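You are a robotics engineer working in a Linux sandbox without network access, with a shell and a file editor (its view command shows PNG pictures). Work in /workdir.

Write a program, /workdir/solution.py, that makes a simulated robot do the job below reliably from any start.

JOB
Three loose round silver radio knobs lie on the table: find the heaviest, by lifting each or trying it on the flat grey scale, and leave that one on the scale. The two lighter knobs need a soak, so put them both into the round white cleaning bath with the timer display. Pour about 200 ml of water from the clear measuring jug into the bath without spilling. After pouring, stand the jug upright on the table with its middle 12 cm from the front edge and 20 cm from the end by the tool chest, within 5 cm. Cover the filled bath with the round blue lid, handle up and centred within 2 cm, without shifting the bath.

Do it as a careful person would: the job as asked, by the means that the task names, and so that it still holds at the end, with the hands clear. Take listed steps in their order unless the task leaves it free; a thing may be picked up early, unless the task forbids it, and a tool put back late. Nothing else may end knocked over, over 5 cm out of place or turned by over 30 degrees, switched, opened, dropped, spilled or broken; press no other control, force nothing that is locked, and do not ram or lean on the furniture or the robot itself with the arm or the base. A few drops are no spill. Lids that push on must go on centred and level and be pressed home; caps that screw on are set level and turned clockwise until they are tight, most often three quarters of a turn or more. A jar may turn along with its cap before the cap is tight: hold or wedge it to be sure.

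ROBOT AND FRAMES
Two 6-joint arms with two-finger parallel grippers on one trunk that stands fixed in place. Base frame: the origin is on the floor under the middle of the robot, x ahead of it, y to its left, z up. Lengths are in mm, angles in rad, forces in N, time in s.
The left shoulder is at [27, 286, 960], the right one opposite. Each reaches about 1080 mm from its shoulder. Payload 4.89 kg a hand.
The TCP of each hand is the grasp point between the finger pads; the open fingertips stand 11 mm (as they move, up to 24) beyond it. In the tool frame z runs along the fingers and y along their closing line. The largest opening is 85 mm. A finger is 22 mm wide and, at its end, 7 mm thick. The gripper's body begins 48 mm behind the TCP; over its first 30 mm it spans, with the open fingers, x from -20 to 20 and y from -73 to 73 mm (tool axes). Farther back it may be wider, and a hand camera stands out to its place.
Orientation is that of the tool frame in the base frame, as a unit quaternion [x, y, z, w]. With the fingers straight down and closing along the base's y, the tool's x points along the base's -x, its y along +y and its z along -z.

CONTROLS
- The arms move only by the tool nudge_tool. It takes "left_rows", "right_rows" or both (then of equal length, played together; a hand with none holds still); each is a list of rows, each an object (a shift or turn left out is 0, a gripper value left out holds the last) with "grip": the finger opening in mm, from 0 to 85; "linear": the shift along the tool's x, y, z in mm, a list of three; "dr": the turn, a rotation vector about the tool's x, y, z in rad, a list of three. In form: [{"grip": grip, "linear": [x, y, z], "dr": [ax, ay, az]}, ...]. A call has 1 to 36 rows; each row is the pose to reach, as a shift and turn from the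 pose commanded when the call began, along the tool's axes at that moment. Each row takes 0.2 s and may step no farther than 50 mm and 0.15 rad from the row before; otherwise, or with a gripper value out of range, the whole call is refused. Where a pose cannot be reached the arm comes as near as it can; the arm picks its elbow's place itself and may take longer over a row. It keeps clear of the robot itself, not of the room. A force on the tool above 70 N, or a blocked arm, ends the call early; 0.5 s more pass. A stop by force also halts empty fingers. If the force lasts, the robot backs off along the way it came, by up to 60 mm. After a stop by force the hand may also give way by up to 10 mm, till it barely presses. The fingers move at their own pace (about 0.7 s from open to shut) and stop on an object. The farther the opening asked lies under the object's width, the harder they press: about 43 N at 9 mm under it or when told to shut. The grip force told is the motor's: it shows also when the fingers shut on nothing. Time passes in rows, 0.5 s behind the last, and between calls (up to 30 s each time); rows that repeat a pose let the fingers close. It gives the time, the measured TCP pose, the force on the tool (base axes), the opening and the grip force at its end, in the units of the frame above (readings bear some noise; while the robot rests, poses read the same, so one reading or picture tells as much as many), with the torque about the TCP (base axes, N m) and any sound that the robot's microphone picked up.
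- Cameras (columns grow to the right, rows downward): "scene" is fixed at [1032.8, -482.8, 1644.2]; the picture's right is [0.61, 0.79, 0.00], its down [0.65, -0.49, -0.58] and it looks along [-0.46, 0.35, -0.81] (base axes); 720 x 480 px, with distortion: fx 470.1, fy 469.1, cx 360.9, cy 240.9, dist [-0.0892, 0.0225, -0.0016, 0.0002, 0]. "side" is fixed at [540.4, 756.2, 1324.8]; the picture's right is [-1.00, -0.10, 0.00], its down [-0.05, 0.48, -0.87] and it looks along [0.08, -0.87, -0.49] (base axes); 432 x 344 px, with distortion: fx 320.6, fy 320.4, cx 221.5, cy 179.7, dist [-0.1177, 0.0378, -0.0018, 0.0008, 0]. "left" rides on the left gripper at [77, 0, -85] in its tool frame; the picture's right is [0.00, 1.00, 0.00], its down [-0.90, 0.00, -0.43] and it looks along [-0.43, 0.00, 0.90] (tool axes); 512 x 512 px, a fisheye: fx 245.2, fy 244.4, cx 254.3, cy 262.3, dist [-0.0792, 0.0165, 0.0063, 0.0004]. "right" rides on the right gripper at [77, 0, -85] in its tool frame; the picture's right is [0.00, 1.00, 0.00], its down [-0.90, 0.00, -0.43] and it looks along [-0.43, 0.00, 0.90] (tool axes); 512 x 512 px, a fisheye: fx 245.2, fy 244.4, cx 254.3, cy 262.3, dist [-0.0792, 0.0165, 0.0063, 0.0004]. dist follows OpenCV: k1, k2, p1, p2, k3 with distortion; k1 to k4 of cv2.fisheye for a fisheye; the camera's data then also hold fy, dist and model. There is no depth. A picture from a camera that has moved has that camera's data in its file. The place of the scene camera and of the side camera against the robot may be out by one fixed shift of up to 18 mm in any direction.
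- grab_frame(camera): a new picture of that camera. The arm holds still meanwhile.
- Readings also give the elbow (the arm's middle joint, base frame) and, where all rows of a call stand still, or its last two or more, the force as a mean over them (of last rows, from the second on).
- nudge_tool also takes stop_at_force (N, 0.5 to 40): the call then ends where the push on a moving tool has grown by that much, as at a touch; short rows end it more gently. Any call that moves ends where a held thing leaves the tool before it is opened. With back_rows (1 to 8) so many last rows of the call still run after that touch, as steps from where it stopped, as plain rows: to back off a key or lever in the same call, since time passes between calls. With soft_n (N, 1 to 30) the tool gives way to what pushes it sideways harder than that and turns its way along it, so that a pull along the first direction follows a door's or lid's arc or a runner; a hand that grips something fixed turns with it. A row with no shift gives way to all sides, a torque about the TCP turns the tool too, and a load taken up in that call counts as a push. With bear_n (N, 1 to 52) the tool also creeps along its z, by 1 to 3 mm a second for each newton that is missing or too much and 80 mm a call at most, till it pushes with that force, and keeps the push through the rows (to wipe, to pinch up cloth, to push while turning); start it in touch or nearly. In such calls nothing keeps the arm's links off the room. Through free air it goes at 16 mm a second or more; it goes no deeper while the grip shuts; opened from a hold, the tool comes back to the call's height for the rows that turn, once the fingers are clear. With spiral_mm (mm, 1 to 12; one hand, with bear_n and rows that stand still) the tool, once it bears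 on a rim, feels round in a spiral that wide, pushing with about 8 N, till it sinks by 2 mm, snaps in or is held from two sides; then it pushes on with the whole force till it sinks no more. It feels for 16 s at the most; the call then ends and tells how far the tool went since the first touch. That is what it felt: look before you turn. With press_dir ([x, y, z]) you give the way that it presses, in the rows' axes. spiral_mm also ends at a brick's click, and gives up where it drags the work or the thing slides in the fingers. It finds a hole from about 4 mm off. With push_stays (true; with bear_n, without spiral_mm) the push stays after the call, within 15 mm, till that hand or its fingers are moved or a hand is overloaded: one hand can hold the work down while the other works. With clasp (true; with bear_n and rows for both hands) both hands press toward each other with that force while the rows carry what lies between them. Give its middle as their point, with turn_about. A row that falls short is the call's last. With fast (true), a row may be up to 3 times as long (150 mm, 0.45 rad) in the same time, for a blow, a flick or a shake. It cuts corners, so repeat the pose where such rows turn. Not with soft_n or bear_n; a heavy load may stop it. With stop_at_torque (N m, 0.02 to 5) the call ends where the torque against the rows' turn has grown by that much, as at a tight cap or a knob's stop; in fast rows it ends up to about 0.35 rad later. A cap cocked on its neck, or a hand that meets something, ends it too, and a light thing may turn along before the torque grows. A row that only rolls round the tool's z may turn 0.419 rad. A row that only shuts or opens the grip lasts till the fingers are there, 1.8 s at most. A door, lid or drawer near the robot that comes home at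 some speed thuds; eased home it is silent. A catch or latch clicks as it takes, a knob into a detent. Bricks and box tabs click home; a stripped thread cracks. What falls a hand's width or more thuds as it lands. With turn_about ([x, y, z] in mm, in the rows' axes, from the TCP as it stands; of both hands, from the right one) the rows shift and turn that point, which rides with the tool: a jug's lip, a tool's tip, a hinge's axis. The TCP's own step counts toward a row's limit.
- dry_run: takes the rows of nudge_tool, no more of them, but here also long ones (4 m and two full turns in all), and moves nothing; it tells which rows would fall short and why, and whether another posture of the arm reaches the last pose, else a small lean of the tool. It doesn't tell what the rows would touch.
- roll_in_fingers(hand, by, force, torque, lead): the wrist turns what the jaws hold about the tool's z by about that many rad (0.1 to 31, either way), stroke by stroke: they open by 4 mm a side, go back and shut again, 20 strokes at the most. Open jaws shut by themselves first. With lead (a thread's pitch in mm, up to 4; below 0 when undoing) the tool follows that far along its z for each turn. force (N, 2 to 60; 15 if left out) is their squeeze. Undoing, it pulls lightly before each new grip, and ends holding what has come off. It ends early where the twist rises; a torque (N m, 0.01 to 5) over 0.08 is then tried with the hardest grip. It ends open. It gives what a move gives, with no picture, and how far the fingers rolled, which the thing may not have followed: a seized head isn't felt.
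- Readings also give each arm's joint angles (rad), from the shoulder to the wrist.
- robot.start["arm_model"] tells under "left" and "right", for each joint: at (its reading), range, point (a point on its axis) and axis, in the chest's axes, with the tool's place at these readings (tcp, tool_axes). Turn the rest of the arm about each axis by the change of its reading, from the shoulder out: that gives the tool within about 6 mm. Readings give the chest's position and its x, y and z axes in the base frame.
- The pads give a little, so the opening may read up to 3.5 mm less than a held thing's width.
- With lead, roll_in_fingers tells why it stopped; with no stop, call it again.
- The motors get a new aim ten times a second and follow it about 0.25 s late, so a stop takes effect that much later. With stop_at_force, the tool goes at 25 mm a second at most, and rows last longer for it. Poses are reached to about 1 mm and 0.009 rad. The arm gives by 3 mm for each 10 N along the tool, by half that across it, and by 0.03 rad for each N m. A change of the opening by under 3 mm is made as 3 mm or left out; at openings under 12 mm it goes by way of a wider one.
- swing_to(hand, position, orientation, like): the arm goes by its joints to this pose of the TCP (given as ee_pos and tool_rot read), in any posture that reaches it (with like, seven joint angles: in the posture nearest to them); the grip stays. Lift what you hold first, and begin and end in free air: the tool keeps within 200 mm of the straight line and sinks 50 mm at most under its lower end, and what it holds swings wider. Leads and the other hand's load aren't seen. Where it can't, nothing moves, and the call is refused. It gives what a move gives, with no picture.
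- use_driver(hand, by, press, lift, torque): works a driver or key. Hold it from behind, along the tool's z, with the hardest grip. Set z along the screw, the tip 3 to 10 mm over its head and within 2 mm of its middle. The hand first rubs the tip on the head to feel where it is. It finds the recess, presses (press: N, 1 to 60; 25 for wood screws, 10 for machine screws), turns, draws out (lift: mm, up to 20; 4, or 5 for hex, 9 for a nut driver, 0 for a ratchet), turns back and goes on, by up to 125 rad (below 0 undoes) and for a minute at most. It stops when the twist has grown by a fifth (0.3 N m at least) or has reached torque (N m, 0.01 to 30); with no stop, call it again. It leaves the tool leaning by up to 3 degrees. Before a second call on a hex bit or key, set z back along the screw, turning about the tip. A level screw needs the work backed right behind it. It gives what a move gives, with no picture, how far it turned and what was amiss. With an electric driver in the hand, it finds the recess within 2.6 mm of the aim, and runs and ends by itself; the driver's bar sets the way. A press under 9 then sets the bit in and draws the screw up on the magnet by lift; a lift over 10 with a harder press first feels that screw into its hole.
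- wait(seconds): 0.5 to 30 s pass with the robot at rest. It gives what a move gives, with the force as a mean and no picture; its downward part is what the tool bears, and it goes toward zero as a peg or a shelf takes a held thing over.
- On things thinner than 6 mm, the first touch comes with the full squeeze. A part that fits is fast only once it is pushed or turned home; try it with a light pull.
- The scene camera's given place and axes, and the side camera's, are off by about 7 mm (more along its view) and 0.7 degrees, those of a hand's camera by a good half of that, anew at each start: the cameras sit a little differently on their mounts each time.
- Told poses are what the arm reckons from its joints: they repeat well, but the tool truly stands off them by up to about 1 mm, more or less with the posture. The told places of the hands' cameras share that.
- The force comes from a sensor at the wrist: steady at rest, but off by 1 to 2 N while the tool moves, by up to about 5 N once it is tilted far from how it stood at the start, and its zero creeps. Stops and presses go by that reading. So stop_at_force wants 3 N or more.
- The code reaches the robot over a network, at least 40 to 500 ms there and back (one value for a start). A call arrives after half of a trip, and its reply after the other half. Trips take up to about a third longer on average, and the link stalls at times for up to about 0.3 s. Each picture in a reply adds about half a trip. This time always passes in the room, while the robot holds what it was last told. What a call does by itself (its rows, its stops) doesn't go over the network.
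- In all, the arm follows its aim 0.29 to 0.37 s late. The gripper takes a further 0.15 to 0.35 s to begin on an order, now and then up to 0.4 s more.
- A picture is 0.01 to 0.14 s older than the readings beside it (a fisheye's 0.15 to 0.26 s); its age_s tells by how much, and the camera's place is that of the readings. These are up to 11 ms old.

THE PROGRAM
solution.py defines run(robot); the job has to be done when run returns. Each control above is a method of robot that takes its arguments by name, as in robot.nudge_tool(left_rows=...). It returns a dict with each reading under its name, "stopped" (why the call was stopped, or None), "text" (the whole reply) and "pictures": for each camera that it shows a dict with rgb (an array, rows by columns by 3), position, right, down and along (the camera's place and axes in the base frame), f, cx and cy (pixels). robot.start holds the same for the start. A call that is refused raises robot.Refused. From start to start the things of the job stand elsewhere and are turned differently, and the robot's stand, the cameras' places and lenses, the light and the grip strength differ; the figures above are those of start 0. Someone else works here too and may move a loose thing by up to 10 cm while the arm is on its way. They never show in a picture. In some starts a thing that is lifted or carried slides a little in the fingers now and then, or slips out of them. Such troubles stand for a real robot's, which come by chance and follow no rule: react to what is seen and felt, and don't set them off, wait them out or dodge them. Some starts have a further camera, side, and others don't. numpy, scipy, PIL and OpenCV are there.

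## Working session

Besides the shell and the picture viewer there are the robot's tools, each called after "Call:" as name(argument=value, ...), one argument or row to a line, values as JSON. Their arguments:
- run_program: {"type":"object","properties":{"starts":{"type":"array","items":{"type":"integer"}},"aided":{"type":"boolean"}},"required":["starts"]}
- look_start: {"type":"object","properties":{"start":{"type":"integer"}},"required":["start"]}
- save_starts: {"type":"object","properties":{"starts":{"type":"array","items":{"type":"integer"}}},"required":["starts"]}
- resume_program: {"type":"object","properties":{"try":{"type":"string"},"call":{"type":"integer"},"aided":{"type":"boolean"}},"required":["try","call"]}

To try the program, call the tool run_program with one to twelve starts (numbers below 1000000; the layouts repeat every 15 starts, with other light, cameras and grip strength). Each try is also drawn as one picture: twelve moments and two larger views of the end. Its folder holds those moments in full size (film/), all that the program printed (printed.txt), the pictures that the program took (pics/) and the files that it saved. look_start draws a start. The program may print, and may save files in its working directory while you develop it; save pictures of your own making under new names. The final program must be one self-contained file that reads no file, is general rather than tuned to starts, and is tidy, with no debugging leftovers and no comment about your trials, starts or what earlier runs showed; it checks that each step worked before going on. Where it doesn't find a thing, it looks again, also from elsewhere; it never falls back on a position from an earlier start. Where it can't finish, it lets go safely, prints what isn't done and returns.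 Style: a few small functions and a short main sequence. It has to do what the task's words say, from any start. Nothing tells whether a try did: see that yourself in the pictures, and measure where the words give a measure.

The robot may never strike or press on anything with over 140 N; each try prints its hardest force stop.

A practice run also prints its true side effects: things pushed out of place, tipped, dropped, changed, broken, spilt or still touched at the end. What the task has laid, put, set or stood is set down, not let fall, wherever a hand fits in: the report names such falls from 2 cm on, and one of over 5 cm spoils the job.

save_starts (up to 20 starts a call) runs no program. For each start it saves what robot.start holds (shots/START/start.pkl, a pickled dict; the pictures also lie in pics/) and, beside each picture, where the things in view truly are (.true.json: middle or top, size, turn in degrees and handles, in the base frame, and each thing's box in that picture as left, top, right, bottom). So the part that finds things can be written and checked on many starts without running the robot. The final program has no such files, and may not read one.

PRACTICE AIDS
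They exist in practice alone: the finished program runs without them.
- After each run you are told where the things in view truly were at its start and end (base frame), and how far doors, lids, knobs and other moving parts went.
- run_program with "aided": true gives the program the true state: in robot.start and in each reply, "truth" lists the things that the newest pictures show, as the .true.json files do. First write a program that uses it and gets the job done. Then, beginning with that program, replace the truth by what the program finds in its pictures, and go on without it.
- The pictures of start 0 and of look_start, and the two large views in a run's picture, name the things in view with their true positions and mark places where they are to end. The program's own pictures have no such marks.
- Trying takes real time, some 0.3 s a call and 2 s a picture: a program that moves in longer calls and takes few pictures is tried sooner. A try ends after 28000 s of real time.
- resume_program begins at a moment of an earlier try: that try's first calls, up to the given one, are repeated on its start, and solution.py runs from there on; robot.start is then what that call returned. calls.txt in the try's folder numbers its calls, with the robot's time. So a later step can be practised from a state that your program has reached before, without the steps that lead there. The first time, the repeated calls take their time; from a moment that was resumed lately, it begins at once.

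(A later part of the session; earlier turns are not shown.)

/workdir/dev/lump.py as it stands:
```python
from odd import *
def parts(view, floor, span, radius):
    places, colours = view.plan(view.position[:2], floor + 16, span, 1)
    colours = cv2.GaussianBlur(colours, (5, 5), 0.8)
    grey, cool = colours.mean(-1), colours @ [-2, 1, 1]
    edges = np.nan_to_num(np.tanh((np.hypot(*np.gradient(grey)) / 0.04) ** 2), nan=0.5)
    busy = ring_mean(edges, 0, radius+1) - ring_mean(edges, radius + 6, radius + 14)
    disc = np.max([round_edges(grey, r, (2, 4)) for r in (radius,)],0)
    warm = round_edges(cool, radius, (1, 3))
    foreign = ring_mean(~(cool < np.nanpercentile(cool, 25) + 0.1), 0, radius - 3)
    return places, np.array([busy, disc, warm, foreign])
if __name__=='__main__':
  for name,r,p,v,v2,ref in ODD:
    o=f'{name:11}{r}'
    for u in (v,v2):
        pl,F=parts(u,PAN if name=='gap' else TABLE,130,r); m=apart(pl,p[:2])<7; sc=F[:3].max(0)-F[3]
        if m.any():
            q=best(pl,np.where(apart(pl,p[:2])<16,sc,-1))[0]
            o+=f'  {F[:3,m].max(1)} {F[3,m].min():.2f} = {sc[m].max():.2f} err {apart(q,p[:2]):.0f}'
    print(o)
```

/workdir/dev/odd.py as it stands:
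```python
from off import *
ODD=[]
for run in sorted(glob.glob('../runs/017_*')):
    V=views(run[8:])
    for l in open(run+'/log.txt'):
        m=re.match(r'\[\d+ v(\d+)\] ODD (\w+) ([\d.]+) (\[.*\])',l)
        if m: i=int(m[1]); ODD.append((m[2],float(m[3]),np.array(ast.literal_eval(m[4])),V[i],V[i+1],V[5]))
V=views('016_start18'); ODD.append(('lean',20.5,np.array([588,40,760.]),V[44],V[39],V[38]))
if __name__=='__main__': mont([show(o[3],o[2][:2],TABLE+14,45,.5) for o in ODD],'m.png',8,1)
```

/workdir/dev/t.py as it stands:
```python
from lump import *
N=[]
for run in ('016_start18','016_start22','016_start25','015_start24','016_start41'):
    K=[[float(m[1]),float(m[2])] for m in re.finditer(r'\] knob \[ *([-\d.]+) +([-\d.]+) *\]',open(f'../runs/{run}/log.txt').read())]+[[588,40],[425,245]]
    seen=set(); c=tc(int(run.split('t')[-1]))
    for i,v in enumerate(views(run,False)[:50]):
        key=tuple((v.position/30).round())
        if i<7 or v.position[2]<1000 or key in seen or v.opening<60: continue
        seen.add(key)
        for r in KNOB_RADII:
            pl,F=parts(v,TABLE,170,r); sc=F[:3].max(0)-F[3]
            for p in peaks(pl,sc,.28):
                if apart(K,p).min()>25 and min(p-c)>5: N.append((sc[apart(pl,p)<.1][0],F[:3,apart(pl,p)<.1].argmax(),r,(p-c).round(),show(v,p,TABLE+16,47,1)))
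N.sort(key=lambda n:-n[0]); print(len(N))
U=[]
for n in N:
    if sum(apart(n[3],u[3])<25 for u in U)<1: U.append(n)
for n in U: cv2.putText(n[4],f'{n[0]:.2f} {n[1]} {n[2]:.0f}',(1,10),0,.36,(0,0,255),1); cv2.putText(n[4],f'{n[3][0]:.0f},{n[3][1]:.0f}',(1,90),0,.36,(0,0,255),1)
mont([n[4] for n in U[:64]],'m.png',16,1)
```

View /workdir/dev/m.png

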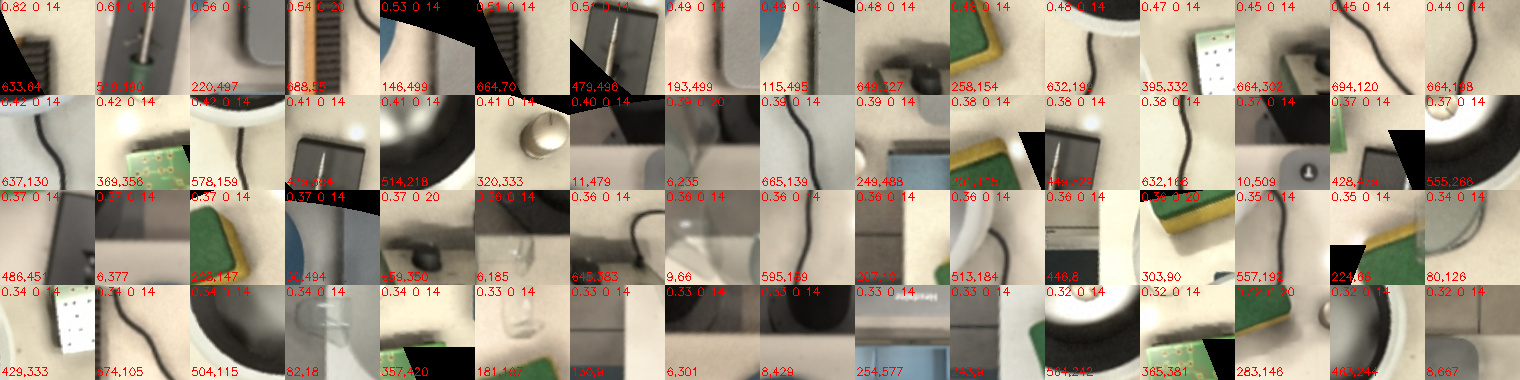

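```bash
cd /workdir/dev; sed -i 's/busy = .*/busy = ring_mean(edges, 0, radius) - 3 * ring_mean(edges, radius + 6, radius + 8)/; s/ 0.04) \*\* 2), nan=0.5)/ 0.04) ** 4), nan=1)/' lump.py; python3 lump.py; python3 t.py
```

```text
traycorner 14.5  [-0.35  0.43  0.29] -0.00 = 0.43 err 1  [-0.14  0.4   0.25] -0.00 = 0.40 err 1
scaleedge  14.5  [0.42 0.25 0.26] -0.00 = 0.42 err 4  [-0.07  0.34  0.34] -0.00 = 0.34 err 4
lidedge    14.5  [0.03 0.29 0.31] 0.06 = 0.20 err 2
traywall   14.5  [-0.45  0.42  0.22] -0.00 = 0.42 err 1  [-0.57  0.41  0.18] -0.00 = 0.41 err 1
onlid      14.5  [-0.34  0.53  0.52] -0.00 = 0.53 err 1  [-0.24  0.46  0.43] -0.00 = 0.46 err 2
board      14.5  [-1.39  0.39  0.12] 0.00 = 0.34 err 2  [-1.08  0.45  0.1 ] 0.27 = -0.14 err 12
intray     14.5  [0.13 0.7  0.7 ] 0.00 = 0.70 err 1  [-0.04  0.68  0.57] -0.00 = 0.68 err 0
gap        14.5  [-0.05  0.52  0.71] 0.00 = 0.71 err 1  [-0.1  0.7  0.5] 0.00 = 0.70 err 1
traycorner 20.5  [0.45 0.18 0.2 ] -0.00 = 0.45 err 4  [-0.1   0.33  0.23] -0.00 = 0.33 err 9
scaleedge  20.5  [-0.    0.29  0.39] -0.00 = 0.39 err 2  [-0.13  0.4   0.29] -0.00 = 0.40 err 0
lidedge    20.5  [-0.24  0.56  0.25] 0.04 = 0.50 err 4  [-0.06  0.37  0.29] -0.00 = 0.37 err 3
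traywall   20.5  [0.11 0.2  0.21] -0.00 = 0.21 err 9  [-0.21  0.35  0.28] 0.07 = 0.25 err 4
onlid      20.5  [-0.39  0.38  0.43] 0.00 = 0.43 err 4  [-0.82  0.41  0.41] -0.00 = 0.41 err 1
traycorner 20.5  [0.52 0.24 0.18] -0.00 = 0.52 err 4  [0.12 0.34 0.17] -0.00 = 0.34 err 5
scaleedge  20.5  [-0.37  0.47  0.36] -0.00 = 0.47 err 1  [-0.57  0.53  0.28] -0.00 = 0.53 err 2
lidedge    20.5  [0.47 0.28 0.15] 0.00 = 0.46 err 2  [0.33 0.16 0.19] -0.00 = 0.33 err 3
traywall   20.5  [0.47 0.25 0.15] 0.08 = 0.39 err 4  [0.1  0.38 0.22] 0.13 = 0.21 err 3
onlid      20.5  [0.35 0.37 0.25] 0.05 = 0.23 err 6  [0.19 0.42 0.26] 0.15 = 0.17 err 3
board      20.5  [-0.66  0.52  0.3 ] 0.12 = 0.35 err 2  [-0.8   0.4   0.32] 0.14 = 0.16 err 8
intray     20.5  [0.42 0.34 0.77] 0.17 = 0.55 err 0  [0.17 0.28 0.68] 0.18 = 0.44 err 1
lean       20.5  [0.13 0.45 0.55] -0.00 = 0.55 err 2  [-0.24  0.41  0.47] -0.00 = 0.47 err 2
23
```

View /workdir/dev/m.png

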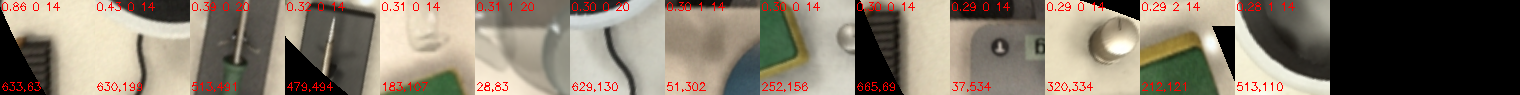

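```bash
cd /workdir && wc -l dev/main.py && sed -n 1,330p dev/main.py
```

```text
894 dev/main.py
"""Weigh three knobs, soak the two lighter ones in 200 ml of water, stand the jug aside and cover the bath.

The right hand does the work and finds everything with its own camera.
Lengths are in mm in the base frame; a "place" is an (x, y) pair.
"""
from contextlib import suppress
from dataclasses import dataclass
from functools import wraps

import cv2
import numpy as np
from scipy.optimize import brentq, least_squares
from scipy.spatial.transform import Rotation

# The robot
DOWN = Rotation.from_quat([0, 1, 0, 0])
ARM_BASE = np.array([60.0, -420.0])
LEFT_REST = np.array([430.0, 520.0, 1150.0])
CAMERA = np.array([77.0, 0.0, -85.0])
CAMERA_AXES = np.array([[0, 1, 0], [-0.9026, 0, -0.4305], [-0.4305, 0, 0.9026]])
FINGERTIPS = 25  # TCP height at which the nearly shut fingers just clear a surface

# The things
TABLE = 740.0
TRAVEL = TABLE + 185  # TCP height at which the hand clears all things
PAN = TABLE + 18
PAN_FROM_DISPLAY = np.array([102.0, 0.0])
KNOB_RADII = (14.5, 20.5)
BATH_RIM, BATH_FLOOR, BATH_RADIUS = TABLE + 120, TABLE + 55, 67.7
LID_EDGE, LID_GRIP, LID_RADIUS, LID_SEAT = 6.5, 43, 79.2, BATH_RIM - 5
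JUG_FOOT, JUG_FLARE = 50.3, 0.057  # the foot's radius, and the slope of the wall
JUG_SAG = 0.009  # how much farther than the hand the jug tips, as the pads give
JUG_GRIP = np.array([55.0, 0.0, 107.0])  # jug frame: from the middle of its foot, x toward the handle
JUG_SPOUT = np.array([-70.0, 0.0, 143.0])
JUG_OUTLINE = [((63, -10.5), (88, -10.5), 136), ((63, 10.5), (88, 10.5), 136), ((93, -6), (93, 6), 136),
               ((-68, -10), (-52, -32), 144), ((-68, 10), (-52, 32), 144)]  # handle and spout: from, to, height
GLYPHS = {  # the ink of the scale's characters, in seven rows of five
    "0": "27772 66166 84048 84048 84048 66276 27872", "1": "26820 54820 02820 02820 02820 12831 77877",
    "2": "26773 54156 00066 01572 16720 57211 78777", "3": "37772 54166 00265 02772 10157 75158 37773",
    "4": "00581 02782 06382 35182 74484 55585 00181", "5": "57563 64000 66541 55476 00048 53167 47772",
    "6": "16773 56143 74331 77476 74048 66157 16773", "7": "67787 11166 00282 01750 03810 06700 07500",
    "8": "26672 65066 56275 37673 74057 75157 37773", "9": "37761 75166 84047 67477 13347 34165 37761",
    "g": "38657 75048 83038 85048 38668 22047 37673"}

# The job
WATER = 200.0
SPOUT_PATH = [(35, 0, 105), (45, 0, 74), (50, 5, 60), (60, 15, 40), (70, 20, 28)]  # tilt, past the middle, over the rim
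JUG_GOAL = np.array([120.0, 200.0])  # from the corner of the front edge and the end by the tool chest


class Trouble(Exception):
    """A step did not go as it should."""


# ---------------------------------------------------------------- geometry

def at(place, height):
    place = np.asarray(place, float)
    return np.concatenate([place, np.full_like(place[..., :1], height)], -1)


def apart(a, b):
    return np.linalg.norm(np.subtract(a, b), axis=-1)


def heading(angle):
    return np.stack([np.cos(angle), np.sin(angle)], -1)


def bearing(place):
    """The direction in which the arm reaches out to a place."""
    return np.arctan2(place[1] - ARM_BASE[1], place[0] - ARM_BASE[0])


def grid(span, step):
    ticks = np.arange(-(span // step), span // step + 1) * step
    return np.dstack(np.meshgrid(ticks, ticks, indexing="ij"))


def turned(yaw):
    return Rotation.from_rotvec([0, 0, yaw])


def pointing_down(position, yaw):
    """Fingers down, leaning outward just enough for the arm to reach the position."""
    reach = 904 - (position[2] - TABLE) ** 2 / 1400
    lean = max(0, apart(position[:2], ARM_BASE) - reach) / 260
    return Rotation.from_rotvec(at(lean * heading(bearing(position) - np.pi / 2), 0)) * turned(yaw) * DOWN


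def jug_radius(height):
    return 48.27 + JUG_FLARE * height


def volume_below(level):
    """Millilitres in the upright jug."""
    return np.pi * np.mean(jug_radius(np.linspace(3, level)) ** 2) * (level - 3) / 1000


def tilt_keeping(volume):
    """The tilt at which just so many millilitres stay behind the jug's lip."""
    heights = np.arange(3.5, 145)
    radii = jug_radius(heights)

    def kept(tilt):
        cut = np.clip(((145 - heights) / np.tan(tilt) - 64) / radii, -1, 1)
        return np.sum(radii ** 2 * (np.arccos(-cut) + cut * np.sqrt(1 - cut ** 2))) / 1000
    return brentq(lambda tilt: kept(tilt) - max(volume, 1), 0.01, 1.56)


# ---------------------------------------------------------------- seeing

class View:
    """A picture of the hand's camera that can be read at points of the room."""

    def __init__(self, picture, opening, mount):
        self.picture, self.opening = picture, opening
        self.position, self.axes = self.pose(mount)

    def pose(self, mount):
        """The camera's position and axes, given its shift and turn on its mount."""
        axes = np.array([self.picture[name] for name in ("right", "down", "along")], float)
        return self.picture["position"] + mount[:3] @ axes, Rotation.from_rotvec(mount[3:]).as_matrix() @ axes

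    def colours(self, points):
        """Log colours seen at the points; NaN outside the picture and behind the gripper."""
        lens = self.picture
        rays = (points - self.position) @ self.axes.T
        spread = np.hypot(rays[..., 0], rays[..., 1]) + 1e-9
        angle = np.arctan2(spread, rays[..., 2])
        gain = angle * np.polyval([*lens["dist"][::-1], 1], angle ** 2) / spread
        columns = np.float32(lens["cx"] + lens["f"] * gain * rays[..., 0])
        rows = np.float32(lens["cy"] + lens["fy"] * gain * rays[..., 1])
        seen = cv2.remap(np.float32(lens["rgb"]), columns, rows, cv2.INTER_LINEAR)
        rays = rays @ CAMERA_AXES
        passing = CAMERA + rays * 64 / np.maximum(-rays[..., :1], 1e-9)
        aside, depth = abs(passing[..., 1]) - self.opening / 2, passing[..., 2]
        gripper = (depth < 27) & (aside > -6 - self.opening / 8) & (aside < 45 - depth) | (depth < -40)
        seen[gripper | (angle > 1.09)] = np.nan
        return np.log(seen + 10)

    def plan(self, centre, height, span, step):
        """The places and colours of a level square, as if seen from straight above."""
        places = centre + grid(span, step)
        return places, self.colours(at(places, height))


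def correlate(image, kernel):
    return cv2.filter2D(np.float32(image), -1, np.float32(kernel), borderType=cv2.BORDER_CONSTANT)


def ring_mean(image, inner, outer):
    band = np.clip((outer - inner + 1) / 2 - abs(apart(grid(outer, 1), 0) - (inner + outer) / 2), 0, 1)
    return correlate(image, band / band.sum())


def peaks(places, scores, least, gap=25):
    """The best scoring places, best first."""
    while scores.max() > least:
        place = places.reshape(-1, 2)[scores.argmax()]
        yield place
        scores = np.where(apart(places, place) < gap, 0, scores)


def round_edges(shade, radius, orders):
    """How well the edges around each pixel form a circle: odd orders want it darker inside, even ones don't care."""
    along_x, along_y = np.nan_to_num(np.gradient(cv2.GaussianBlur(shade, (5, 5), 1)))
    slope, direction = np.hypot(along_x, along_y), np.arctan2(along_y, along_x)
    edge = slope ** 2 / (cv2.dilate(slope, np.ones((5, 5))) ** 2 + 0.012 ** 2)
    offset = grid(radius + 2, 1) @ [1, 1j]
    line = np.maximum(1.5 - abs(abs(offset) - radius), 0)
    return sum(correlate(edge * wave(order * direction), line * wave(order * np.angle(offset)))
               for order in orders for wave in (np.cos, np.sin)) / line.sum() / len(orders)


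def circle_scores(view, height, radius, bluish):
    """How well a level circle shows at each place: a bluish disc, or else any round edge of light and dark."""
    places, colours = view.plan(view.position[:2], height, 400, 2)
    tone, orders = ([2, -2, 0.0], (1, 3)) if bluish else ([0.5, 0.5, 0], (2, 4))
    return places, round_edges(colours @ tone, radius / 2, orders)


def knob_scores(view, floor, span, radius):
    """How well a knob shows at each place: a light, warm disc with a thin dark outline and nothing around it."""
    places, colours = view.plan(view.position[:2], floor + 14, span, 1)
    grey = cv2.GaussianBlur(np.nan_to_num(colours.mean(-1)), (5, 5), 0.7)
    blue = cv2.GaussianBlur(colours @ [-2, 0, 2], (5, 5), 1)
    dips = cv2.morphologyEx(grey, cv2.MORPH_BLACKHAT, cv2.getStructuringElement(cv2.MORPH_ELLIPSE, (9, 9)))
    lines = np.tanh((dips / 0.055) ** 2)
    outlined = ring_mean(lines, radius - 3, radius) - ring_mean(lines + (grey < 1) / 2, radius + 5, radius + 12)
    light = round_edges(-colours.mean(-1), radius - 3, (1, 3))
    warm = round_edges(blue, radius - 1, (1, 3)) - ring_mean(blue > 0.25, radius + 5, radius + 12)
    dark = ring_mean(grey < np.percentile(grey, 80) - 0.8, 0, radius - 3)
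    return places, 0.6 * outlined + 0.4 * light + 0.5 * np.maximum(warm, 0) - 0.25 * dark


def display_scores(view, near, span):
    """How well the scale's display shows at each place: a small green oblong on a plain ground."""
    places, colours = view.plan(near, PAN, span, 1)
    green = cv2.blur(np.nan_to_num(colours @ [-0.5, 1, -0.5]), (3, 3))
    green = np.tanh((cv2.morphologyEx(green, cv2.MORPH_TOPHAT, np.ones((41, 41))) / 0.07) ** 2)
    inside = np.pad(np.ones((23, 57)), 10)
    return places, correlate(green, inside / inside.sum() - (1 - inside) / (1 - inside).sum())


def trace_circle(view, centre, height, radius, play):
    """Fits a level circle that is dark inside. Gives its centre, radius, the share seen and the edge points."""
    ways = heading(np.radians(np.arange(0, 360, 3)))
    circle = np.array([*centre, radius])
    for slack in (play, play / 2, min(play / 3, 3)):
        radii = circle[2] + np.arange(-slack, slack, 0.2)
        red = np.exp(view.colours(at(circle[:2] + ways[:, None] * radii[:, None], height))[..., 0])
        slope = np.gradient(cv2.GaussianBlur(red, (15, 1), 3), axis=1)
        seen = ~np.isnan(slope).any(1)
        points = circle[:2] + ways[seen] * radii[slope[seen].argmax(1), None]
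        if len(points) < 30:
            return centre, radius, 0, points
        fit = least_squares(lambda c: apart(points, c[:2]) - c[2], circle, loss="cauchy", f_scale=slack / 8)
        circle = fit.x
    points = points[abs(fit.fun) < 1]
    return circle[:2], circle[2], len(points) / len(ways), points


def read_display(view, near):
    """The place of the scale's display and the grams on it, or None if it shows no clear number."""
    place = next(peaks(*display_scores(view, near, 90), 0.3), near)
    grey = np.exp(np.nan_to_num(view.colours(at(place - grid(27, 0.25)[64:-66], PAN))[..., 1]))
    black, white = np.percentile(grey, [2, 60])
    ink = np.clip((white - grey) / (white - black + 1), 0, 1)
    text = ""
    for left, top, width, height, _ in sorted(cv2.connectedComponentsWithStats(np.uint8(ink > 0.5))[2][1:].tolist()):
        if height > 35 and width > 15:
            for glyph in np.array_split(ink[top:top + height, left:left + width], max(1, round(width / height / 0.75)), 1):
                cells = cv2.resize(glyph, (5, 7), interpolation=cv2.INTER_AREA).ravel()
                match, letter = max((np.corrcoef(cells, list(map(int, rows.replace(" ", ""))))[0, 1], letter)
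                                    for letter, rows in GLYPHS.items())
                text += letter if match > 0.7 else "?"
    return (place, int(text[:-1])) if text[:-1].isdigit() and text[-1] == "g" else None


def table_corner(view):
    """Where the front edge meets the table's right end: the corner of the lightest quadrant."""
    places, colours = view.plan(view.position[:2], TABLE, 440, 2)
    grey = colours.mean(-1)
    dark, light = np.nanpercentile(grey, [20, 85])
    votes = np.nan_to_num(np.sign(grey - (dark + 2 * light) / 3) + 0.65)
    corner = places.reshape(-1, 2)[np.flip(np.flip(votes).cumsum(0).cumsum(1)).argmax()] - 5
    beyond = view.colours(at(corner + [[[-25, 200], [200, -25]]], TABLE))
    return None if np.isnan(beyond).any() else corner


def handle_direction(views, centre):
    """The direction of the jug's handle, or None if no turn of its outline stands out in the views."""
    angles = np.radians(np.arange(-180, 180))
    scores = 0
    for start, end, height in JUG_OUTLINE:
        start, end = complex(*start), complex(*end)
        strip = np.linspace(start, end, 24)[:, None] + np.linspace(-2j, 2j, 9) * (end - start) / abs(end - start)
        strip = np.exp(1j * angles)[:, None] * strip.ravel()
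        points = at(centre + np.dstack([strip.real, strip.imag]), TABLE + height)
        grey = np.hstack([view.colours(points).mean(-1) for view in views]).reshape(360, -1, 4, 9).mean(2)
        steps = np.median(np.nan_to_num(grey[..., 2:] - grey[..., :-2]), axis=1)
        scores = scores + np.log1p(6 * np.tanh(np.sqrt(steps ** 2 @ np.hanning(9)[1:-1]) / 0.12))
    best = angles[scores.argmax()]
    log('handle', round(np.degrees(best)), round(scores.max(), 1), round(scores[np.cos(angles - best) < 0.98].max(), 1))  #DEV
    return best if scores.max() > scores[np.cos(angles - best) < 0.98].max() + 0.8 else None


def jug_slide(view, surface, radius):
    """How far the held jug has slid down, from the height at which its water shows as a disc of its true size."""
    offsets = np.arange(-6, 7)
    rings = heading(np.radians(np.arange(0, 360, 3)))[:, None] * (radius + offsets)[:, None]

    def score(slide):
        red = view.colours(surface + at(rings, -slide)) @ [4, -2, -2]
        return np.nansum(np.tanh(red @ np.sign(offsets)))
    log('slide', [int(score(slide)) for slide in range(0, 56, 4)])  #DEV
    return max(range(0, 56, 2), key=score)


def fit_mount(sightings, lid):
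    """The camera's shift and turn on its mount that make all sightings of the lid's edge one circle."""
    height = TABLE + LID_EDGE

    def misfit(unknown):
        errors = [unknown[:6] / [10, 10, 10, 0.016, 0.016, 0.016]]
        for view, points in sightings:
            position, axes = view.pose(unknown[:6])
            rays = (at(points, height) - view.position) @ view.axes.T @ axes
            edge = position + rays * (height - position[2]) / rays[:, 2:]
            errors.append(apart(edge[:, :2], unknown[6:]) - LID_RADIUS)
        return np.concatenate(errors)
    fit = least_squares(misfit, [0] * 6 + [*lid], loss="soft_l1", f_scale=0.3, x_scale="jac")
    log('mount', fit.x[:3].round(1), np.degrees(fit.x[3:6]).round(2), np.percentile(abs(fit.fun), 85).round(2))  #DEV
    if np.percentile(abs(fit.fun), 85) > 1.5:
        raise Trouble("the views of the lid do not agree")
    return fit.x[:6], fit.x[6:]


# ---------------------------------------------------------------- moving

class Hand:
    def __init__(self, robot, side):
        self.robot, self.side = robot, side
        self.mount = np.zeros(6)
        self.taken_at = None  # the pose at which the held thing was picked up
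        self.read(robot.start)

    def read(self, reply):
        self.position = np.array(reply[f"{self.side}_ee_pos"], float)
        self.rotation = Rotation.from_quat(reply[f"{self.side}_tool_rot"])
        self.opening = reply[f"{self.side}_gripper_width"]

    def play(self, rows, **options):
        """Plays the rows; tells whether a touch that was asked for ended them."""
        try:
            reply = self.robot.nudge_tool(**{f"{self.side}_rows": rows}, **options)
        except self.robot.Refused as refusal:
            raise Trouble(refusal) from refusal
        self.read(reply)
        stopped = reply["stopped"] or ""
        if self.taken_at and ("left the tool" in stopped or self.opening < 1):
            self.taken_at = None
            raise Trouble("the held thing slipped out")
        if stopped and not options:
            raise Trouble(stopped)
        return bool(stopped)

    def move(self, position, rotation=None, speed=150, spin=0.45, **options):
        """Eases along a straight line (mm/s, rad/s), never turning the wrist past its back."""
```

```bash
cd /workdir && sed -n 331,620p dev/main.py
```

```text
        rotation = self.rotation if rotation is None else rotation
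        first, last = (np.r_[p, (r * DOWN).as_rotvec()] for p, r in ((self.position, self.rotation), (position, rotation)))
        count = int(max(apart(first[:3], last[:3]) / speed, apart(first[3:], last[3:]) / spin) / 0.2) + 1
        shares = np.minimum(np.arange(1, count + 2) / count, 1)
        poses = first + np.outer(shares if options else (1 - np.cos(np.pi * shares)) / 2, last - first)
        for chunk in np.array_split(poses, len(poses) // 36 + 1):
            back = self.rotation.inv()
            rows = [{"linear": back.apply(pose[:3] - self.position).tolist(),
                     "dr": (back * Rotation.from_rotvec(pose[3:]) * DOWN).as_rotvec().tolist()} for pose in chunk]
            if self.play(rows, **options):
                return True
        if apart(self.position, position) > 8:
            raise Trouble(f"the hand fell short of {np.round(position)}")
        return False

    def grip(self, opening):
        if opening:
            self.taken_at = None
        self.play([{"grip": float(min(opening, 85))}])

    def rise(self, height=TRAVEL, speed=120):
        if self.position[2] < height - 10:
            self.move(at(self.position[:2], height), speed=speed)

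    def lower(self, position):
        """Goes straight down until it touches something. Gives how far short of the position that was."""
        if not self.move(position + [0, 0, 20], speed=25, stop_at_force=5):
            self.move(position, speed=12, stop_at_force=5)
        return self.position[2] - position[2]

    def reach(self, position, rotation, opening):
        """Puts the open fingers around a thing from above. Tells whether they got there without a touch."""
        self.move(at(position[:2], max(TRAVEL, position[2] + 40)), rotation)
        self.grip(opening)
        touched = self.lower(position) > 3
        if touched:
            self.move(self.position + [0, 0, 4])
        return not touched

    def take(self, least, most):
        """Shuts the fingers on a thing whose width is known within bounds."""
        opening = self.opening
        self.grip(0)
        width = self.opening
        if not least < width < most:
            self.grip(opening)
            raise Trouble(f"the fingers shut to {width:.0f} mm")
        self.taken_at = (self.position, self.rotation)

    def let_go(self):
        """Puts what the hand holds back where it was taken, and clears the table."""
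        if self.taken_at:
            position, rotation = self.taken_at
            height = max(position[2] + 145, TRAVEL)
            self.rise(height)
            self.move(at(position[:2], height), rotation, speed=80, spin=0.3)
            self.lower(position)
            self.grip(self.opening + 15)
        self.rise()

    def view(self):
        return View(self.robot.grab_frame(camera=self.side)["pictures"][self.side], self.opening, self.mount)

    def look_down_on(self, place, height=TRAVEL + 85, yaw=0.0):
        """A view with the camera straight above a place; far out, the hand stays beside the camera."""
        if apart(place, ARM_BASE) > 810:
            yaw = bearing(place) + np.pi / 2
        self.rise()
        camera = at(place, height)
        rotation = pointing_down(camera - (turned(yaw) * DOWN).apply(CAMERA), yaw)
        self.move(camera - rotation.apply(CAMERA + self.mount[:3] @ CAMERA_AXES), rotation)
        if not self.taken_at and self.opening < 80:
            self.grip(85)
        return self.view()


def retried(step):
    """Gives a step four tries, and puts back what the hand holds between them."""
    @wraps(step)
    def trying(bench, *arguments):
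        for _ in range(3):
            try:
                return step(bench, *arguments)
            except Trouble as trouble:
                print(f"{step.__name__}: {trouble}; trying again")
                bench.hand.let_go()
        return step(bench, *arguments)
    return trying


# ---------------------------------------------------------------- finding

@dataclass(eq=False)
class Knob:
    place: np.ndarray = None
    radius: float = None
    view: View = None  # the last one from straight above
    home: tuple = None  # the place on the table and the hand's turn at which it was picked up
    grams: int = None


class Bench:
    """Where the things were last seen, and the ways to find each of them."""
    LOOKOUTS = [((130, 130), 0), ((150, 450), 0), ((330, 330), 0), ((480, 200), 1.6), ((300, 60), 1.2), ((370, 500), -1.2)]

    def __init__(self, hand):
        self.hand = hand
        self.corner = self.lid = self.lid_floor = self.display = self.bath = self.jug = self.level = self.handle = None
        self.knobs = []
        self.slide = 0  # how far the jug has slid down in the fingers

    def search(self, name, last, suggest, inspect):
        """Inspects the last known place and the one under the hand, then what several lookouts suggest."""
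        near = self.hand.position[:2]
        if last is not None and (inspect(last) or apart(near, last) > 100 and inspect(near)):
            return
        for place, yaw in sorted(self.LOOKOUTS, key=lambda lookout: apart(self.corner + lookout[0], near)):
            view = self.hand.look_down_on(self.corner + place, TABLE + 370, yaw)
            suggested = [spot for spot in suggest(view) if self.may_hold(name, spot)]
            log('suggest', name, place, [(s - self.corner).round().tolist() for s in suggested])  #DEV
            if any(inspect(spot) for spot in suggested[:3]):
                return
        raise Trouble(f"the {name} is nowhere to be seen")

    def may_hold(self, name, place):
        """Whether a place is on the table and within reach, and the thing sought there is not a part of the lid."""
        on_lid = name != "lid" and apart(place, self.lid) < 35
        return min(place - self.corner) > 5 and apart(place, ARM_BASE) < 980 and not on_lid

    def floor(self, place):
        """The height of what a knob at the place would lie on."""
        if apart(place, self.bath) < BATH_RADIUS:
            return BATH_FLOOR
        return PAN if all(abs(place - self.display - [84, 0]) < [110, 85]) else TABLE

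    def find_corner(self):
        for place in ([480, -200], [380, -320], [560, -80]):
            self.corner = table_corner(self.hand.look_down_on(place, TABLE + 440))
            if self.corner is not None:
                return
        raise Trouble("the table's corner is nowhere to be seen")

    def find_lid(self):
        """Finds the lid; from straight above, its size also tells the height at which it lies."""
        def inspect(place):
            for _ in range(3):
                view = self.hand.look_down_on(place, TABLE + 290)
                maps = {floor: circle_scores(view, floor + LID_EDGE, LID_RADIUS, bluish=True) for floor in TABLE + np.arange(-16, 136, 8)}
                floor = max(maps, key=lambda floor: maps[floor][1].max())
                centre = next(peaks(*maps[floor], 0.41), None)
                if centre is None:
                    return False
                centre, radius, share, _ = trace_circle(view, centre, floor + LID_EDGE, LID_RADIUS, 8)
                floor += (view.position[2] - floor - LID_EDGE) * (1 - LID_RADIUS / radius)
                log('lid', centre.round(1), round(floor, 1), round(share, 2), round(max(m[1].max() for m in maps.values()), 2))  #DEV
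                if share > 0.5 and apart(centre, place) < 25:
                    self.lid, self.lid_floor = centre, floor
                    return True
                if not self.may_hold("lid", centre):
                    return False
                place = centre
        self.search("lid", self.lid, lambda view: peaks(*circle_scores(view, TABLE + LID_EDGE, LID_RADIUS, bluish=True), 0.2, 60), inspect)

    @retried
    def calibrate(self):
        """Finds how the camera sits on its mount by looking at the lid from four sides."""
        self.find_lid()
        sightings = []
        for offset, height, yaw in (([20, -150], 330, 0), ([140, -90], 420, 0), ([30, 0], 270, -1.1), ([30, 0], 270, 1.1)):
            view = self.hand.look_down_on(self.lid + offset, TABLE + height, yaw)
            _, _, share, points = trace_circle(view, self.lid, TABLE + LID_EDGE, LID_RADIUS, 20)
            if share < 0.5:
                raise Trouble("the lid is not where it was")
            sightings.append((view, points))
        self.hand.mount, self.lid = fit_mount(sightings, self.lid)

    def find_scale(self):
        def inspect(place):
            reading = read_display(self.hand.look_down_on(place), place)
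            log('scale', reading)  #DEV
            if reading:
                self.display = reading[0]
                return True
        self.search("scale", self.display, lambda view: peaks(*display_scores(view, view.position[:2], 330), 0.5, 60), inspect)

    def sight_bath(self, view, near, least):
        """Takes the bath's place from a view, if that shows enough of its rim."""
        for place in peaks(*circle_scores(view, BATH_RIM, BATH_RADIUS, bluish=False), 0.3):
            centre, radius, share, _ = trace_circle(view, place, BATH_RIM, BATH_RADIUS, 7)
            log('bath', centre.round(1), round(radius, 1), round(share, 2))  #DEV
            if share > least and abs(radius - BATH_RADIUS) < 2.5 and apart(centre, near) < 120:
                self.bath = centre
                return True

    def find_bath(self):
        def inspect(place):
            return self.sight_bath(self.hand.look_down_on(place, BATH_RIM + 170), place, 0.75)
        self.search("bath", self.bath, lambda view: peaks(*circle_scores(view, BATH_RIM, BATH_RADIUS, bluish=False), 0.3), inspect)

    def find_jug(self):
        """Finds the jug by its water: from straight above, the size of the surface also tells its level."""
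        def inspect(place):
            for _ in range(3):
                view = self.hand.look_down_on(place)
                centre, radius, share, _ = trace_circle(view, place, TABLE + 50, 50, 14)
                spread = radius / (view.position[2] - TABLE - 50)
                level = brentq(lambda h: jug_radius(h) - spread * (view.position[2] - TABLE - h), -1e4, 1e4)
                log('jug', centre.round(1), round(level, 1), round(share, 2), round(volume_below(level)))  #DEV
                if share < 0.6 or not 0 < level < 100:
                    return False
                if share > 0.8 and apart(centre, place) < 5:
                    self.jug, self.level = centre, level
                    return True
                place = centre

        def suggest(view):
            maps = [circle_scores(view, TABLE + level, jug_radius(level), bluish=True) for level in range(15, 80, 9)]
            return peaks(maps[0][0], np.max([scores for _, scores in maps], 0), 0.3, 50)
        self.search("jug", self.jug, suggest, inspect)

    @retried
    def find_jug_and_handle(self):
        self.find_jug()
        views = []
        for offset, yaw in (([0, 0], 0), ([-30, 30], 0), ([-30, -30], 0), ([30, -20], 1.6), ([-20, -30], 1.6), ([25, 25], -1.6)):
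            views.append(self.hand.look_down_on(self.jug + offset, yaw=yaw))
            self.handle = handle_direction(views, self.jug) if len(views) > 2 else None
            if self.handle is not None:
                return
        raise Trouble("the jug's handle does not show")

    def knob_sightings(self, knob, view, floor, span, least):
        """The places and radii of what could be this knob, best first."""
        radii = [knob.radius] if knob.radius else KNOB_RADII
        maps = [knob_scores(view, floor, span, radius) for radius in radii]
        places, scores = maps[0][0], np.array([scores for _, scores in maps])
        for place in peaks(places, scores.max(0), least):
            if self.may_hold("knob", place) and all(other is knob or apart(other.place, place) > 20 for other in self.knobs):
                if span < 200: log('knob', place.round(1), floor, scores[:, apart(places, place) < 4].max(1).round(2))  #DEV
                yield place, radii[scores[:, apart(places, place) < 4].max(1).argmax()]

    def inspect_knob(self, knob, place):
        for _ in range(3):
            view = self.hand.look_down_on(place, self.floor(place) + 270)
            sightings = list(self.knob_sightings(knob, view, self.floor(place), 130, 0.40 if knob.radius else 0.45))
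            if not sightings:
                return False
            spot, radius = min(sightings, key=lambda sighting: apart(sighting[0], place))
            if apart(spot, place) < 20:
                knob.place, knob.radius, knob.view = spot, radius, view
                return True
            place = spot

    def find_knob(self, knob):
        def suggest(view):
            return [place for place, _ in self.knob_sightings(knob, view, TABLE, 300, 0.33 if knob.radius else 0.40)]
        self.search("knob", knob.place, suggest, lambda place: self.inspect_knob(knob, place))

    @retried
    def find_knobs(self):
        while len(self.knobs) < 3:
            knob = Knob()
            self.find_knob(knob)
            self.knobs.append(knob)
        self.knobs = [knob for knob in self.knobs[::-1] if self.inspect_knob(knob, knob.place)]
        if len(self.knobs) < 3:
            raise Trouble("a knob is not where it was")

    def tall_outline(self):
        """Places around the jug and the bath."""
        ways = heading(np.radians(np.arange(0, 360, 10)))
        return np.vstack([self.jug + 70 * ways, self.jug + 90 * heading(self.handle) + 14 * ways, self.bath + 82 * ways])

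    def low_outline(self, knob):
        """Places near a knob where other things lie."""
        places, colours = knob.view.plan(knob.place, self.floor(knob.place) + 10, 90, 2)
        red = colours[..., 0]
        taken = (red < np.nanpercentile(red, 60) - 0.5) & (apart(places, knob.place) > knob.radius + 6)
        for other in self.knobs:
            taken |= (other is not knob) & (apart(places, other.place) < other.radius)
        return places[taken]


def box_clearance(outline, place, yaw, half_size, shift=0):
    """How far the outline stays from a box around the hand, shifted toward the camera."""
    local = (outline - place) @ np.array([heading(yaw), heading(yaw + np.pi / 2)]).T + [shift, 0]
    return (abs(local) - half_size).max(1).min(initial=100)


def roomiest_yaw(place, opening, low, tall):
```

```bash
cd /workdir && sed -n 621,920p dev/main.py
```

```text
    """The turn of the hand that keeps its fingers off the low things, and its body and camera off the tall ones."""
    def room(yaw):
        fingers = box_clearance(low, place, yaw, (12, opening / 2 + 12))
        body, camera = box_clearance(tall, place, yaw, (40, 70)), box_clearance(tall, place, yaw, (55, 30), 55)
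        return min(fingers, 8) + min(body, camera, 20) - abs(yaw)
    return max(np.radians(np.arange(-105, 151, 15)), key=room)


# ---------------------------------------------------------------- handling

def pick_knob(bench, knob):
    """Takes a knob that has just been seen."""
    floor, opening = bench.floor(knob.place), 2 * knob.radius + 16
    yaw = roomiest_yaw(knob.place, opening, bench.low_outline(knob), bench.tall_outline())
    bench.hand.reach(at(knob.place, floor + FINGERTIPS), pointing_down(at(knob.place, TRAVEL), yaw), opening)
    bench.hand.take(15, 2 * knob.radius + 3)
    if floor == TABLE:
        knob.home = knob.place, yaw


def lay_knob(bench, knob, spots, yaw):
    """Sets the held knob down on the first of the spots that is free."""
    hand = bench.hand
    for spot in spots:
        way = np.linspace(hand.position[:2], spot, 12)
        height = TABLE + 80 if apart(way[:, None], bench.tall_outline()).min() > 115 else TRAVEL - 10
        hand.rise(height)
        hand.move(at(spot, height), pointing_down(at(spot, TRAVEL), yaw))
        if hand.lower(at(spot, bench.floor(spot) + FINGERTIPS)) < 12:
            hand.grip(hand.opening + (8 if bench.floor(spot) == BATH_FLOOR else 16))
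            knob.place = spot
            return
    raise Trouble("there is no room for the knob")


@retried
def weigh_knob(bench, knob):
    bench.find_knob(knob)
    pick_knob(bench, knob)
    lay_knob(bench, knob, [bench.display + PAN_FROM_DISPLAY], 0)
    readings = []
    for _ in range(5):
        bench.hand.robot.wait(seconds=0.5)
        readings.append((read_display(bench.hand.view(), bench.display) or (None, 0))[1])
        if readings[-1] and readings[-1] in readings[:-1]:
            knob.grams = readings[-1]
            print(f"The {2 * knob.radius:.0f} mm knob weighs {knob.grams} g")
            return
    bench.find_scale()
    raise Trouble("the scale shows no steady weight")


@retried
def return_knob(bench, knob):
    bench.find_knob(knob)
    if bench.floor(knob.place) == PAN:
        pick_knob(bench, knob)
        place, yaw = knob.home
        lay_knob(bench, knob, place + [[0, 0], [45, 0], [0, -45]], yaw)


@retried
def soak_knob(bench, knob, side):
    bench.find_knob(knob)
    if bench.floor(knob.place) != BATH_FLOOR:
        pick_knob(bench, knob)
        bench.find_bath()
        yaw = bearing(bench.bath)
        lay_knob(bench, knob, bench.bath + np.outer([side, -side], (knob.radius + 3) * heading(yaw)), yaw)
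        bench.find_knob(knob)
    if bench.floor(knob.place) != BATH_FLOOR:
        raise Trouble("the knob is not in the bath")


def jug_hold(bench):
    """The hand's position and turn in the jug's frame: it pinches the wall right beside the handle."""
    side = -1 if -2.7 < bench.handle < 0 else 1
    around = turned(0.62 * side)
    rotation = around * Rotation.from_rotvec([0, JUG_FLARE, 0]) * turned(-side * np.pi / 2) * DOWN
    return around.apply(JUG_GRIP + [0, 0, bench.slide]), rotation


def held_jug(bench):
    """The foot and the turn of the jug in the hand."""
    grip, hold = jug_hold(bench)
    jug = bench.hand.rotation * hold.inv()
    return bench.hand.position - jug.apply(grip), jug


def watch_jug(bench):
    """Takes a view and checks in it that the upright jug still sits well in the fingers."""
    view = bench.hand.view()
    bench.slide = jug_slide(view, held_jug(bench)[0] + [0, 0, bench.slide + bench.level], jug_radius(bench.level))
    note(bench.hand, f'watch {bench.slide}')  #DEV
    if bench.slide > 18:
        raise Trouble(f"the jug has slid {bench.slide} mm in the fingers")
    return view


def pick_jug(bench):
    hand = bench.hand
    bench.find_jug_and_handle()
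    bench.slide = 0
    jug, (grip, hold) = turned(bench.handle), jug_hold(bench)
    arrived = hand.reach(at(bench.jug, TABLE) + jug.apply(grip), jug * hold, 26)
    centre, _, share, _ = trace_circle(hand.view(), bench.jug, TABLE + bench.level, jug_radius(bench.level), 6)
    log('jug at grip', (centre - bench.jug).round(1), round(share, 2), arrived)  #DEV
    if not arrived or share < 0.4 or apart(centre, bench.jug) > 4:
        raise Trouble("the jug is no longer between the fingers")
    hand.take(1, 9)
    hand.rise(BATH_RIM + 25 + JUG_GRIP[2], speed=70)
    watch_jug(bench)


def tip_jug(bench, tilt, beyond, above, swing=0, **pace):
    """Tips the jug toward the robot, its spout so far past the bath's middle and over its rim."""
    grip, hold = jug_hold(bench)
    facing = turned(bearing(bench.bath) - 0.1)
    jug = facing * turned(-np.copysign(swing, grip[1])) * Rotation.from_rotvec([0, -tilt, 0])
    spout = at(bench.bath, BATH_RIM) + facing.apply([beyond, np.copysign(60 * swing, grip[1]), above])
    bench.hand.move(spout + jug.apply(grip - JUG_SPOUT), jug * hold, **pace)


def tip_over_bath(bench, tilt, **pace):
    degrees, *path = np.transpose(SPOUT_PATH)
    tip_jug(bench, tilt, *(np.interp(np.degrees(tilt), degrees, values) for values in path), **pace)


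@retried
def pour(bench, keep):
    """Tips the jug over the bath until so many millilitres are left in it, and rights it again."""
    hand = bench.hand
    bench.find_bath()
    pick_jug(bench)
    ready = min(0.8, tilt_keeping(volume_below(bench.level)) - 0.13)
    tip_jug(bench, 0, -190, 185, swing=0.85, speed=90, spin=0.4)
    if not bench.sight_bath(watch_jug(bench), bench.bath, 0.5):
        raise Trouble("the bath is not where it was")
    tip_jug(bench, ready - 0.05, -35, 145, speed=70, spin=0.25)
    try:
        tip_over_bath(bench, ready, speed=45)
        tip_over_bath(bench, tilt_keeping(keep) - 0.06, spin=0.06)
        tip_over_bath(bench, tilt_keeping(keep) - JUG_SAG, spin=0.06)
        hand.robot.wait(seconds=4)
        note(hand, f'final {np.degrees(tilt_keeping(keep)):.1f} keep {keep:.0f}')  #DEV
    finally:
        tip_over_bath(bench, ready, spin=0.25)
        tip_jug(bench, ready - 0.05, -35, 145, speed=70)
        tip_jug(bench, 0, -210, 185, speed=80, spin=0.3)


@retried
def carry_lid(bench, place, floor):
    hand = bench.hand
    bench.find_lid()
    tall, height = bench.tall_outline(), TRAVEL + 20
    rotation = pointing_down(at(place, height), roomiest_yaw(bench.lid, 45, tall, tall))
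    hand.reach(at(bench.lid, bench.lid_floor + LID_GRIP), rotation, 45)
    hand.take(15, 30)
    note(hand, 'lid held')  #DEV
    aside = (bench.lid + place) / 2 - bench.jug
    hand.rise(height)
    hand.move(at(bench.jug + aside * max(1, 230 / apart(aside, 0)), height))
    hand.move(at(place, height))
    if hand.lower(at(place, floor + LID_GRIP)) > 2 and floor == LID_SEAT:
        note(hand, 'lid touch')  #DEV
        hand.play([{}] * 3, bear_n=5, spiral_mm=4, press_dir=rotation.inv().apply([0, 0, -1]).tolist())
    hand.grip(45)
    note(hand, 'lid down')  #DEV
    bench.lid = place
    bench.find_lid()
    if apart(bench.lid, place) > 8 or not -8 < bench.lid_floor - floor < 2.5:
        raise Trouble("the lid does not lie where it should")


# ---------------------------------------------------------------- the steps

def survey_the_bench(bench):
    bench.find_corner()
    bench.calibrate()
    bench.find_scale()
    bench.find_bath()
    bench.find_corner()
    bench.find_jug_and_handle()
    bench.find_knobs()


def weigh_the_knobs(bench):
    bench.knobs.sort(key=lambda knob: knob.radius)
    for knob in bench.knobs:
        weigh_knob(bench, knob)
        if knob is not bench.knobs[-1] or knob.grams < max(other.grams for other in bench.knobs):
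            return_knob(bench, knob)
    bench.knobs.sort(key=lambda knob: knob.grams)


def leave_the_heaviest_on_the_scale(bench):
    heaviest = bench.knobs[-1]
    bench.find_knob(heaviest)
    if apart(heaviest.place, bench.display + PAN_FROM_DISPLAY) > 45:
        weigh_knob(bench, heaviest)


def soak_the_lighter_knobs(bench):
    soak_knob(bench, bench.knobs[0], 1)
    soak_knob(bench, bench.knobs[1], -1)


def make_room_for_the_jug(bench):
    bench.find_lid()
    goal = bench.corner + JUG_GOAL
    if apart(bench.lid, goal) < LID_RADIUS + JUG_FOOT + 10:
        carry_lid(bench, goal + (bench.lid - goal) * 165 / apart(bench.lid, goal), TABLE)


def pour_the_water(bench):
    bench.find_jug()
    full, aim = volume_below(bench.level), WATER
    for _ in range(3):
        pour(bench, full - aim)
        stand_the_jug(bench)
        poured = full - volume_below(bench.level)
        print(f"{poured:.0f} ml poured")
        if poured > 0.9 * WATER:
            return
        aim += (WATER - poured) / 2
    raise Trouble(f"only {poured:.0f} ml came out")


@retried
def stand_the_jug(bench):
    hand, goal = bench.hand, bench.corner + JUG_GOAL
    if not hand.taken_at:
        bench.find_jug()
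        if apart(bench.jug, goal) < 25:
            return
        pick_jug(bench)
    grip, hold = jug_hold(bench)
    hand.move(at(goal + grip[:2], hand.position[2]), hold, speed=100, spin=0.4)
    if hand.lower(at(goal, TABLE - 8) + grip) > 36:
        raise Trouble("something lies where the jug is to stand")
    note(hand, 'stood')  #DEV
    hand.grip(26)
    bench.jug = goal
    bench.find_jug()
    if apart(bench.jug, goal) > 25:
        raise Trouble("the jug does not stand where it should")


def cover_the_bath(bench):
    bench.find_bath()
    carry_lid(bench, bench.bath, LID_SEAT)


def check_and_withdraw(bench):
    leave_the_heaviest_on_the_scale(bench)
    stand_the_jug(bench)
    bench.hand.rise(TABLE + 350)


def run(robot):
    bench = Bench(Hand(robot, "right"))
    steps = [survey_the_bench, weigh_the_knobs, leave_the_heaviest_on_the_scale, soak_the_lighter_knobs,
             make_room_for_the_jug, pour_the_water, stand_the_jug, cover_the_bath, check_and_withdraw]
    try:
        Hand(robot, "left").move(LEFT_REST)
        while steps:
            steps[0](bench)
            log('done', steps[0].__name__)  #DEV
            del steps[0]
    except Trouble as trouble:
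        print(f"Stopped: {trouble}. Not done: {', '.join(step.__name__.replace('_', ' ') for step in steps)}")
        with suppress(Trouble):
            bench.hand.let_go()
```

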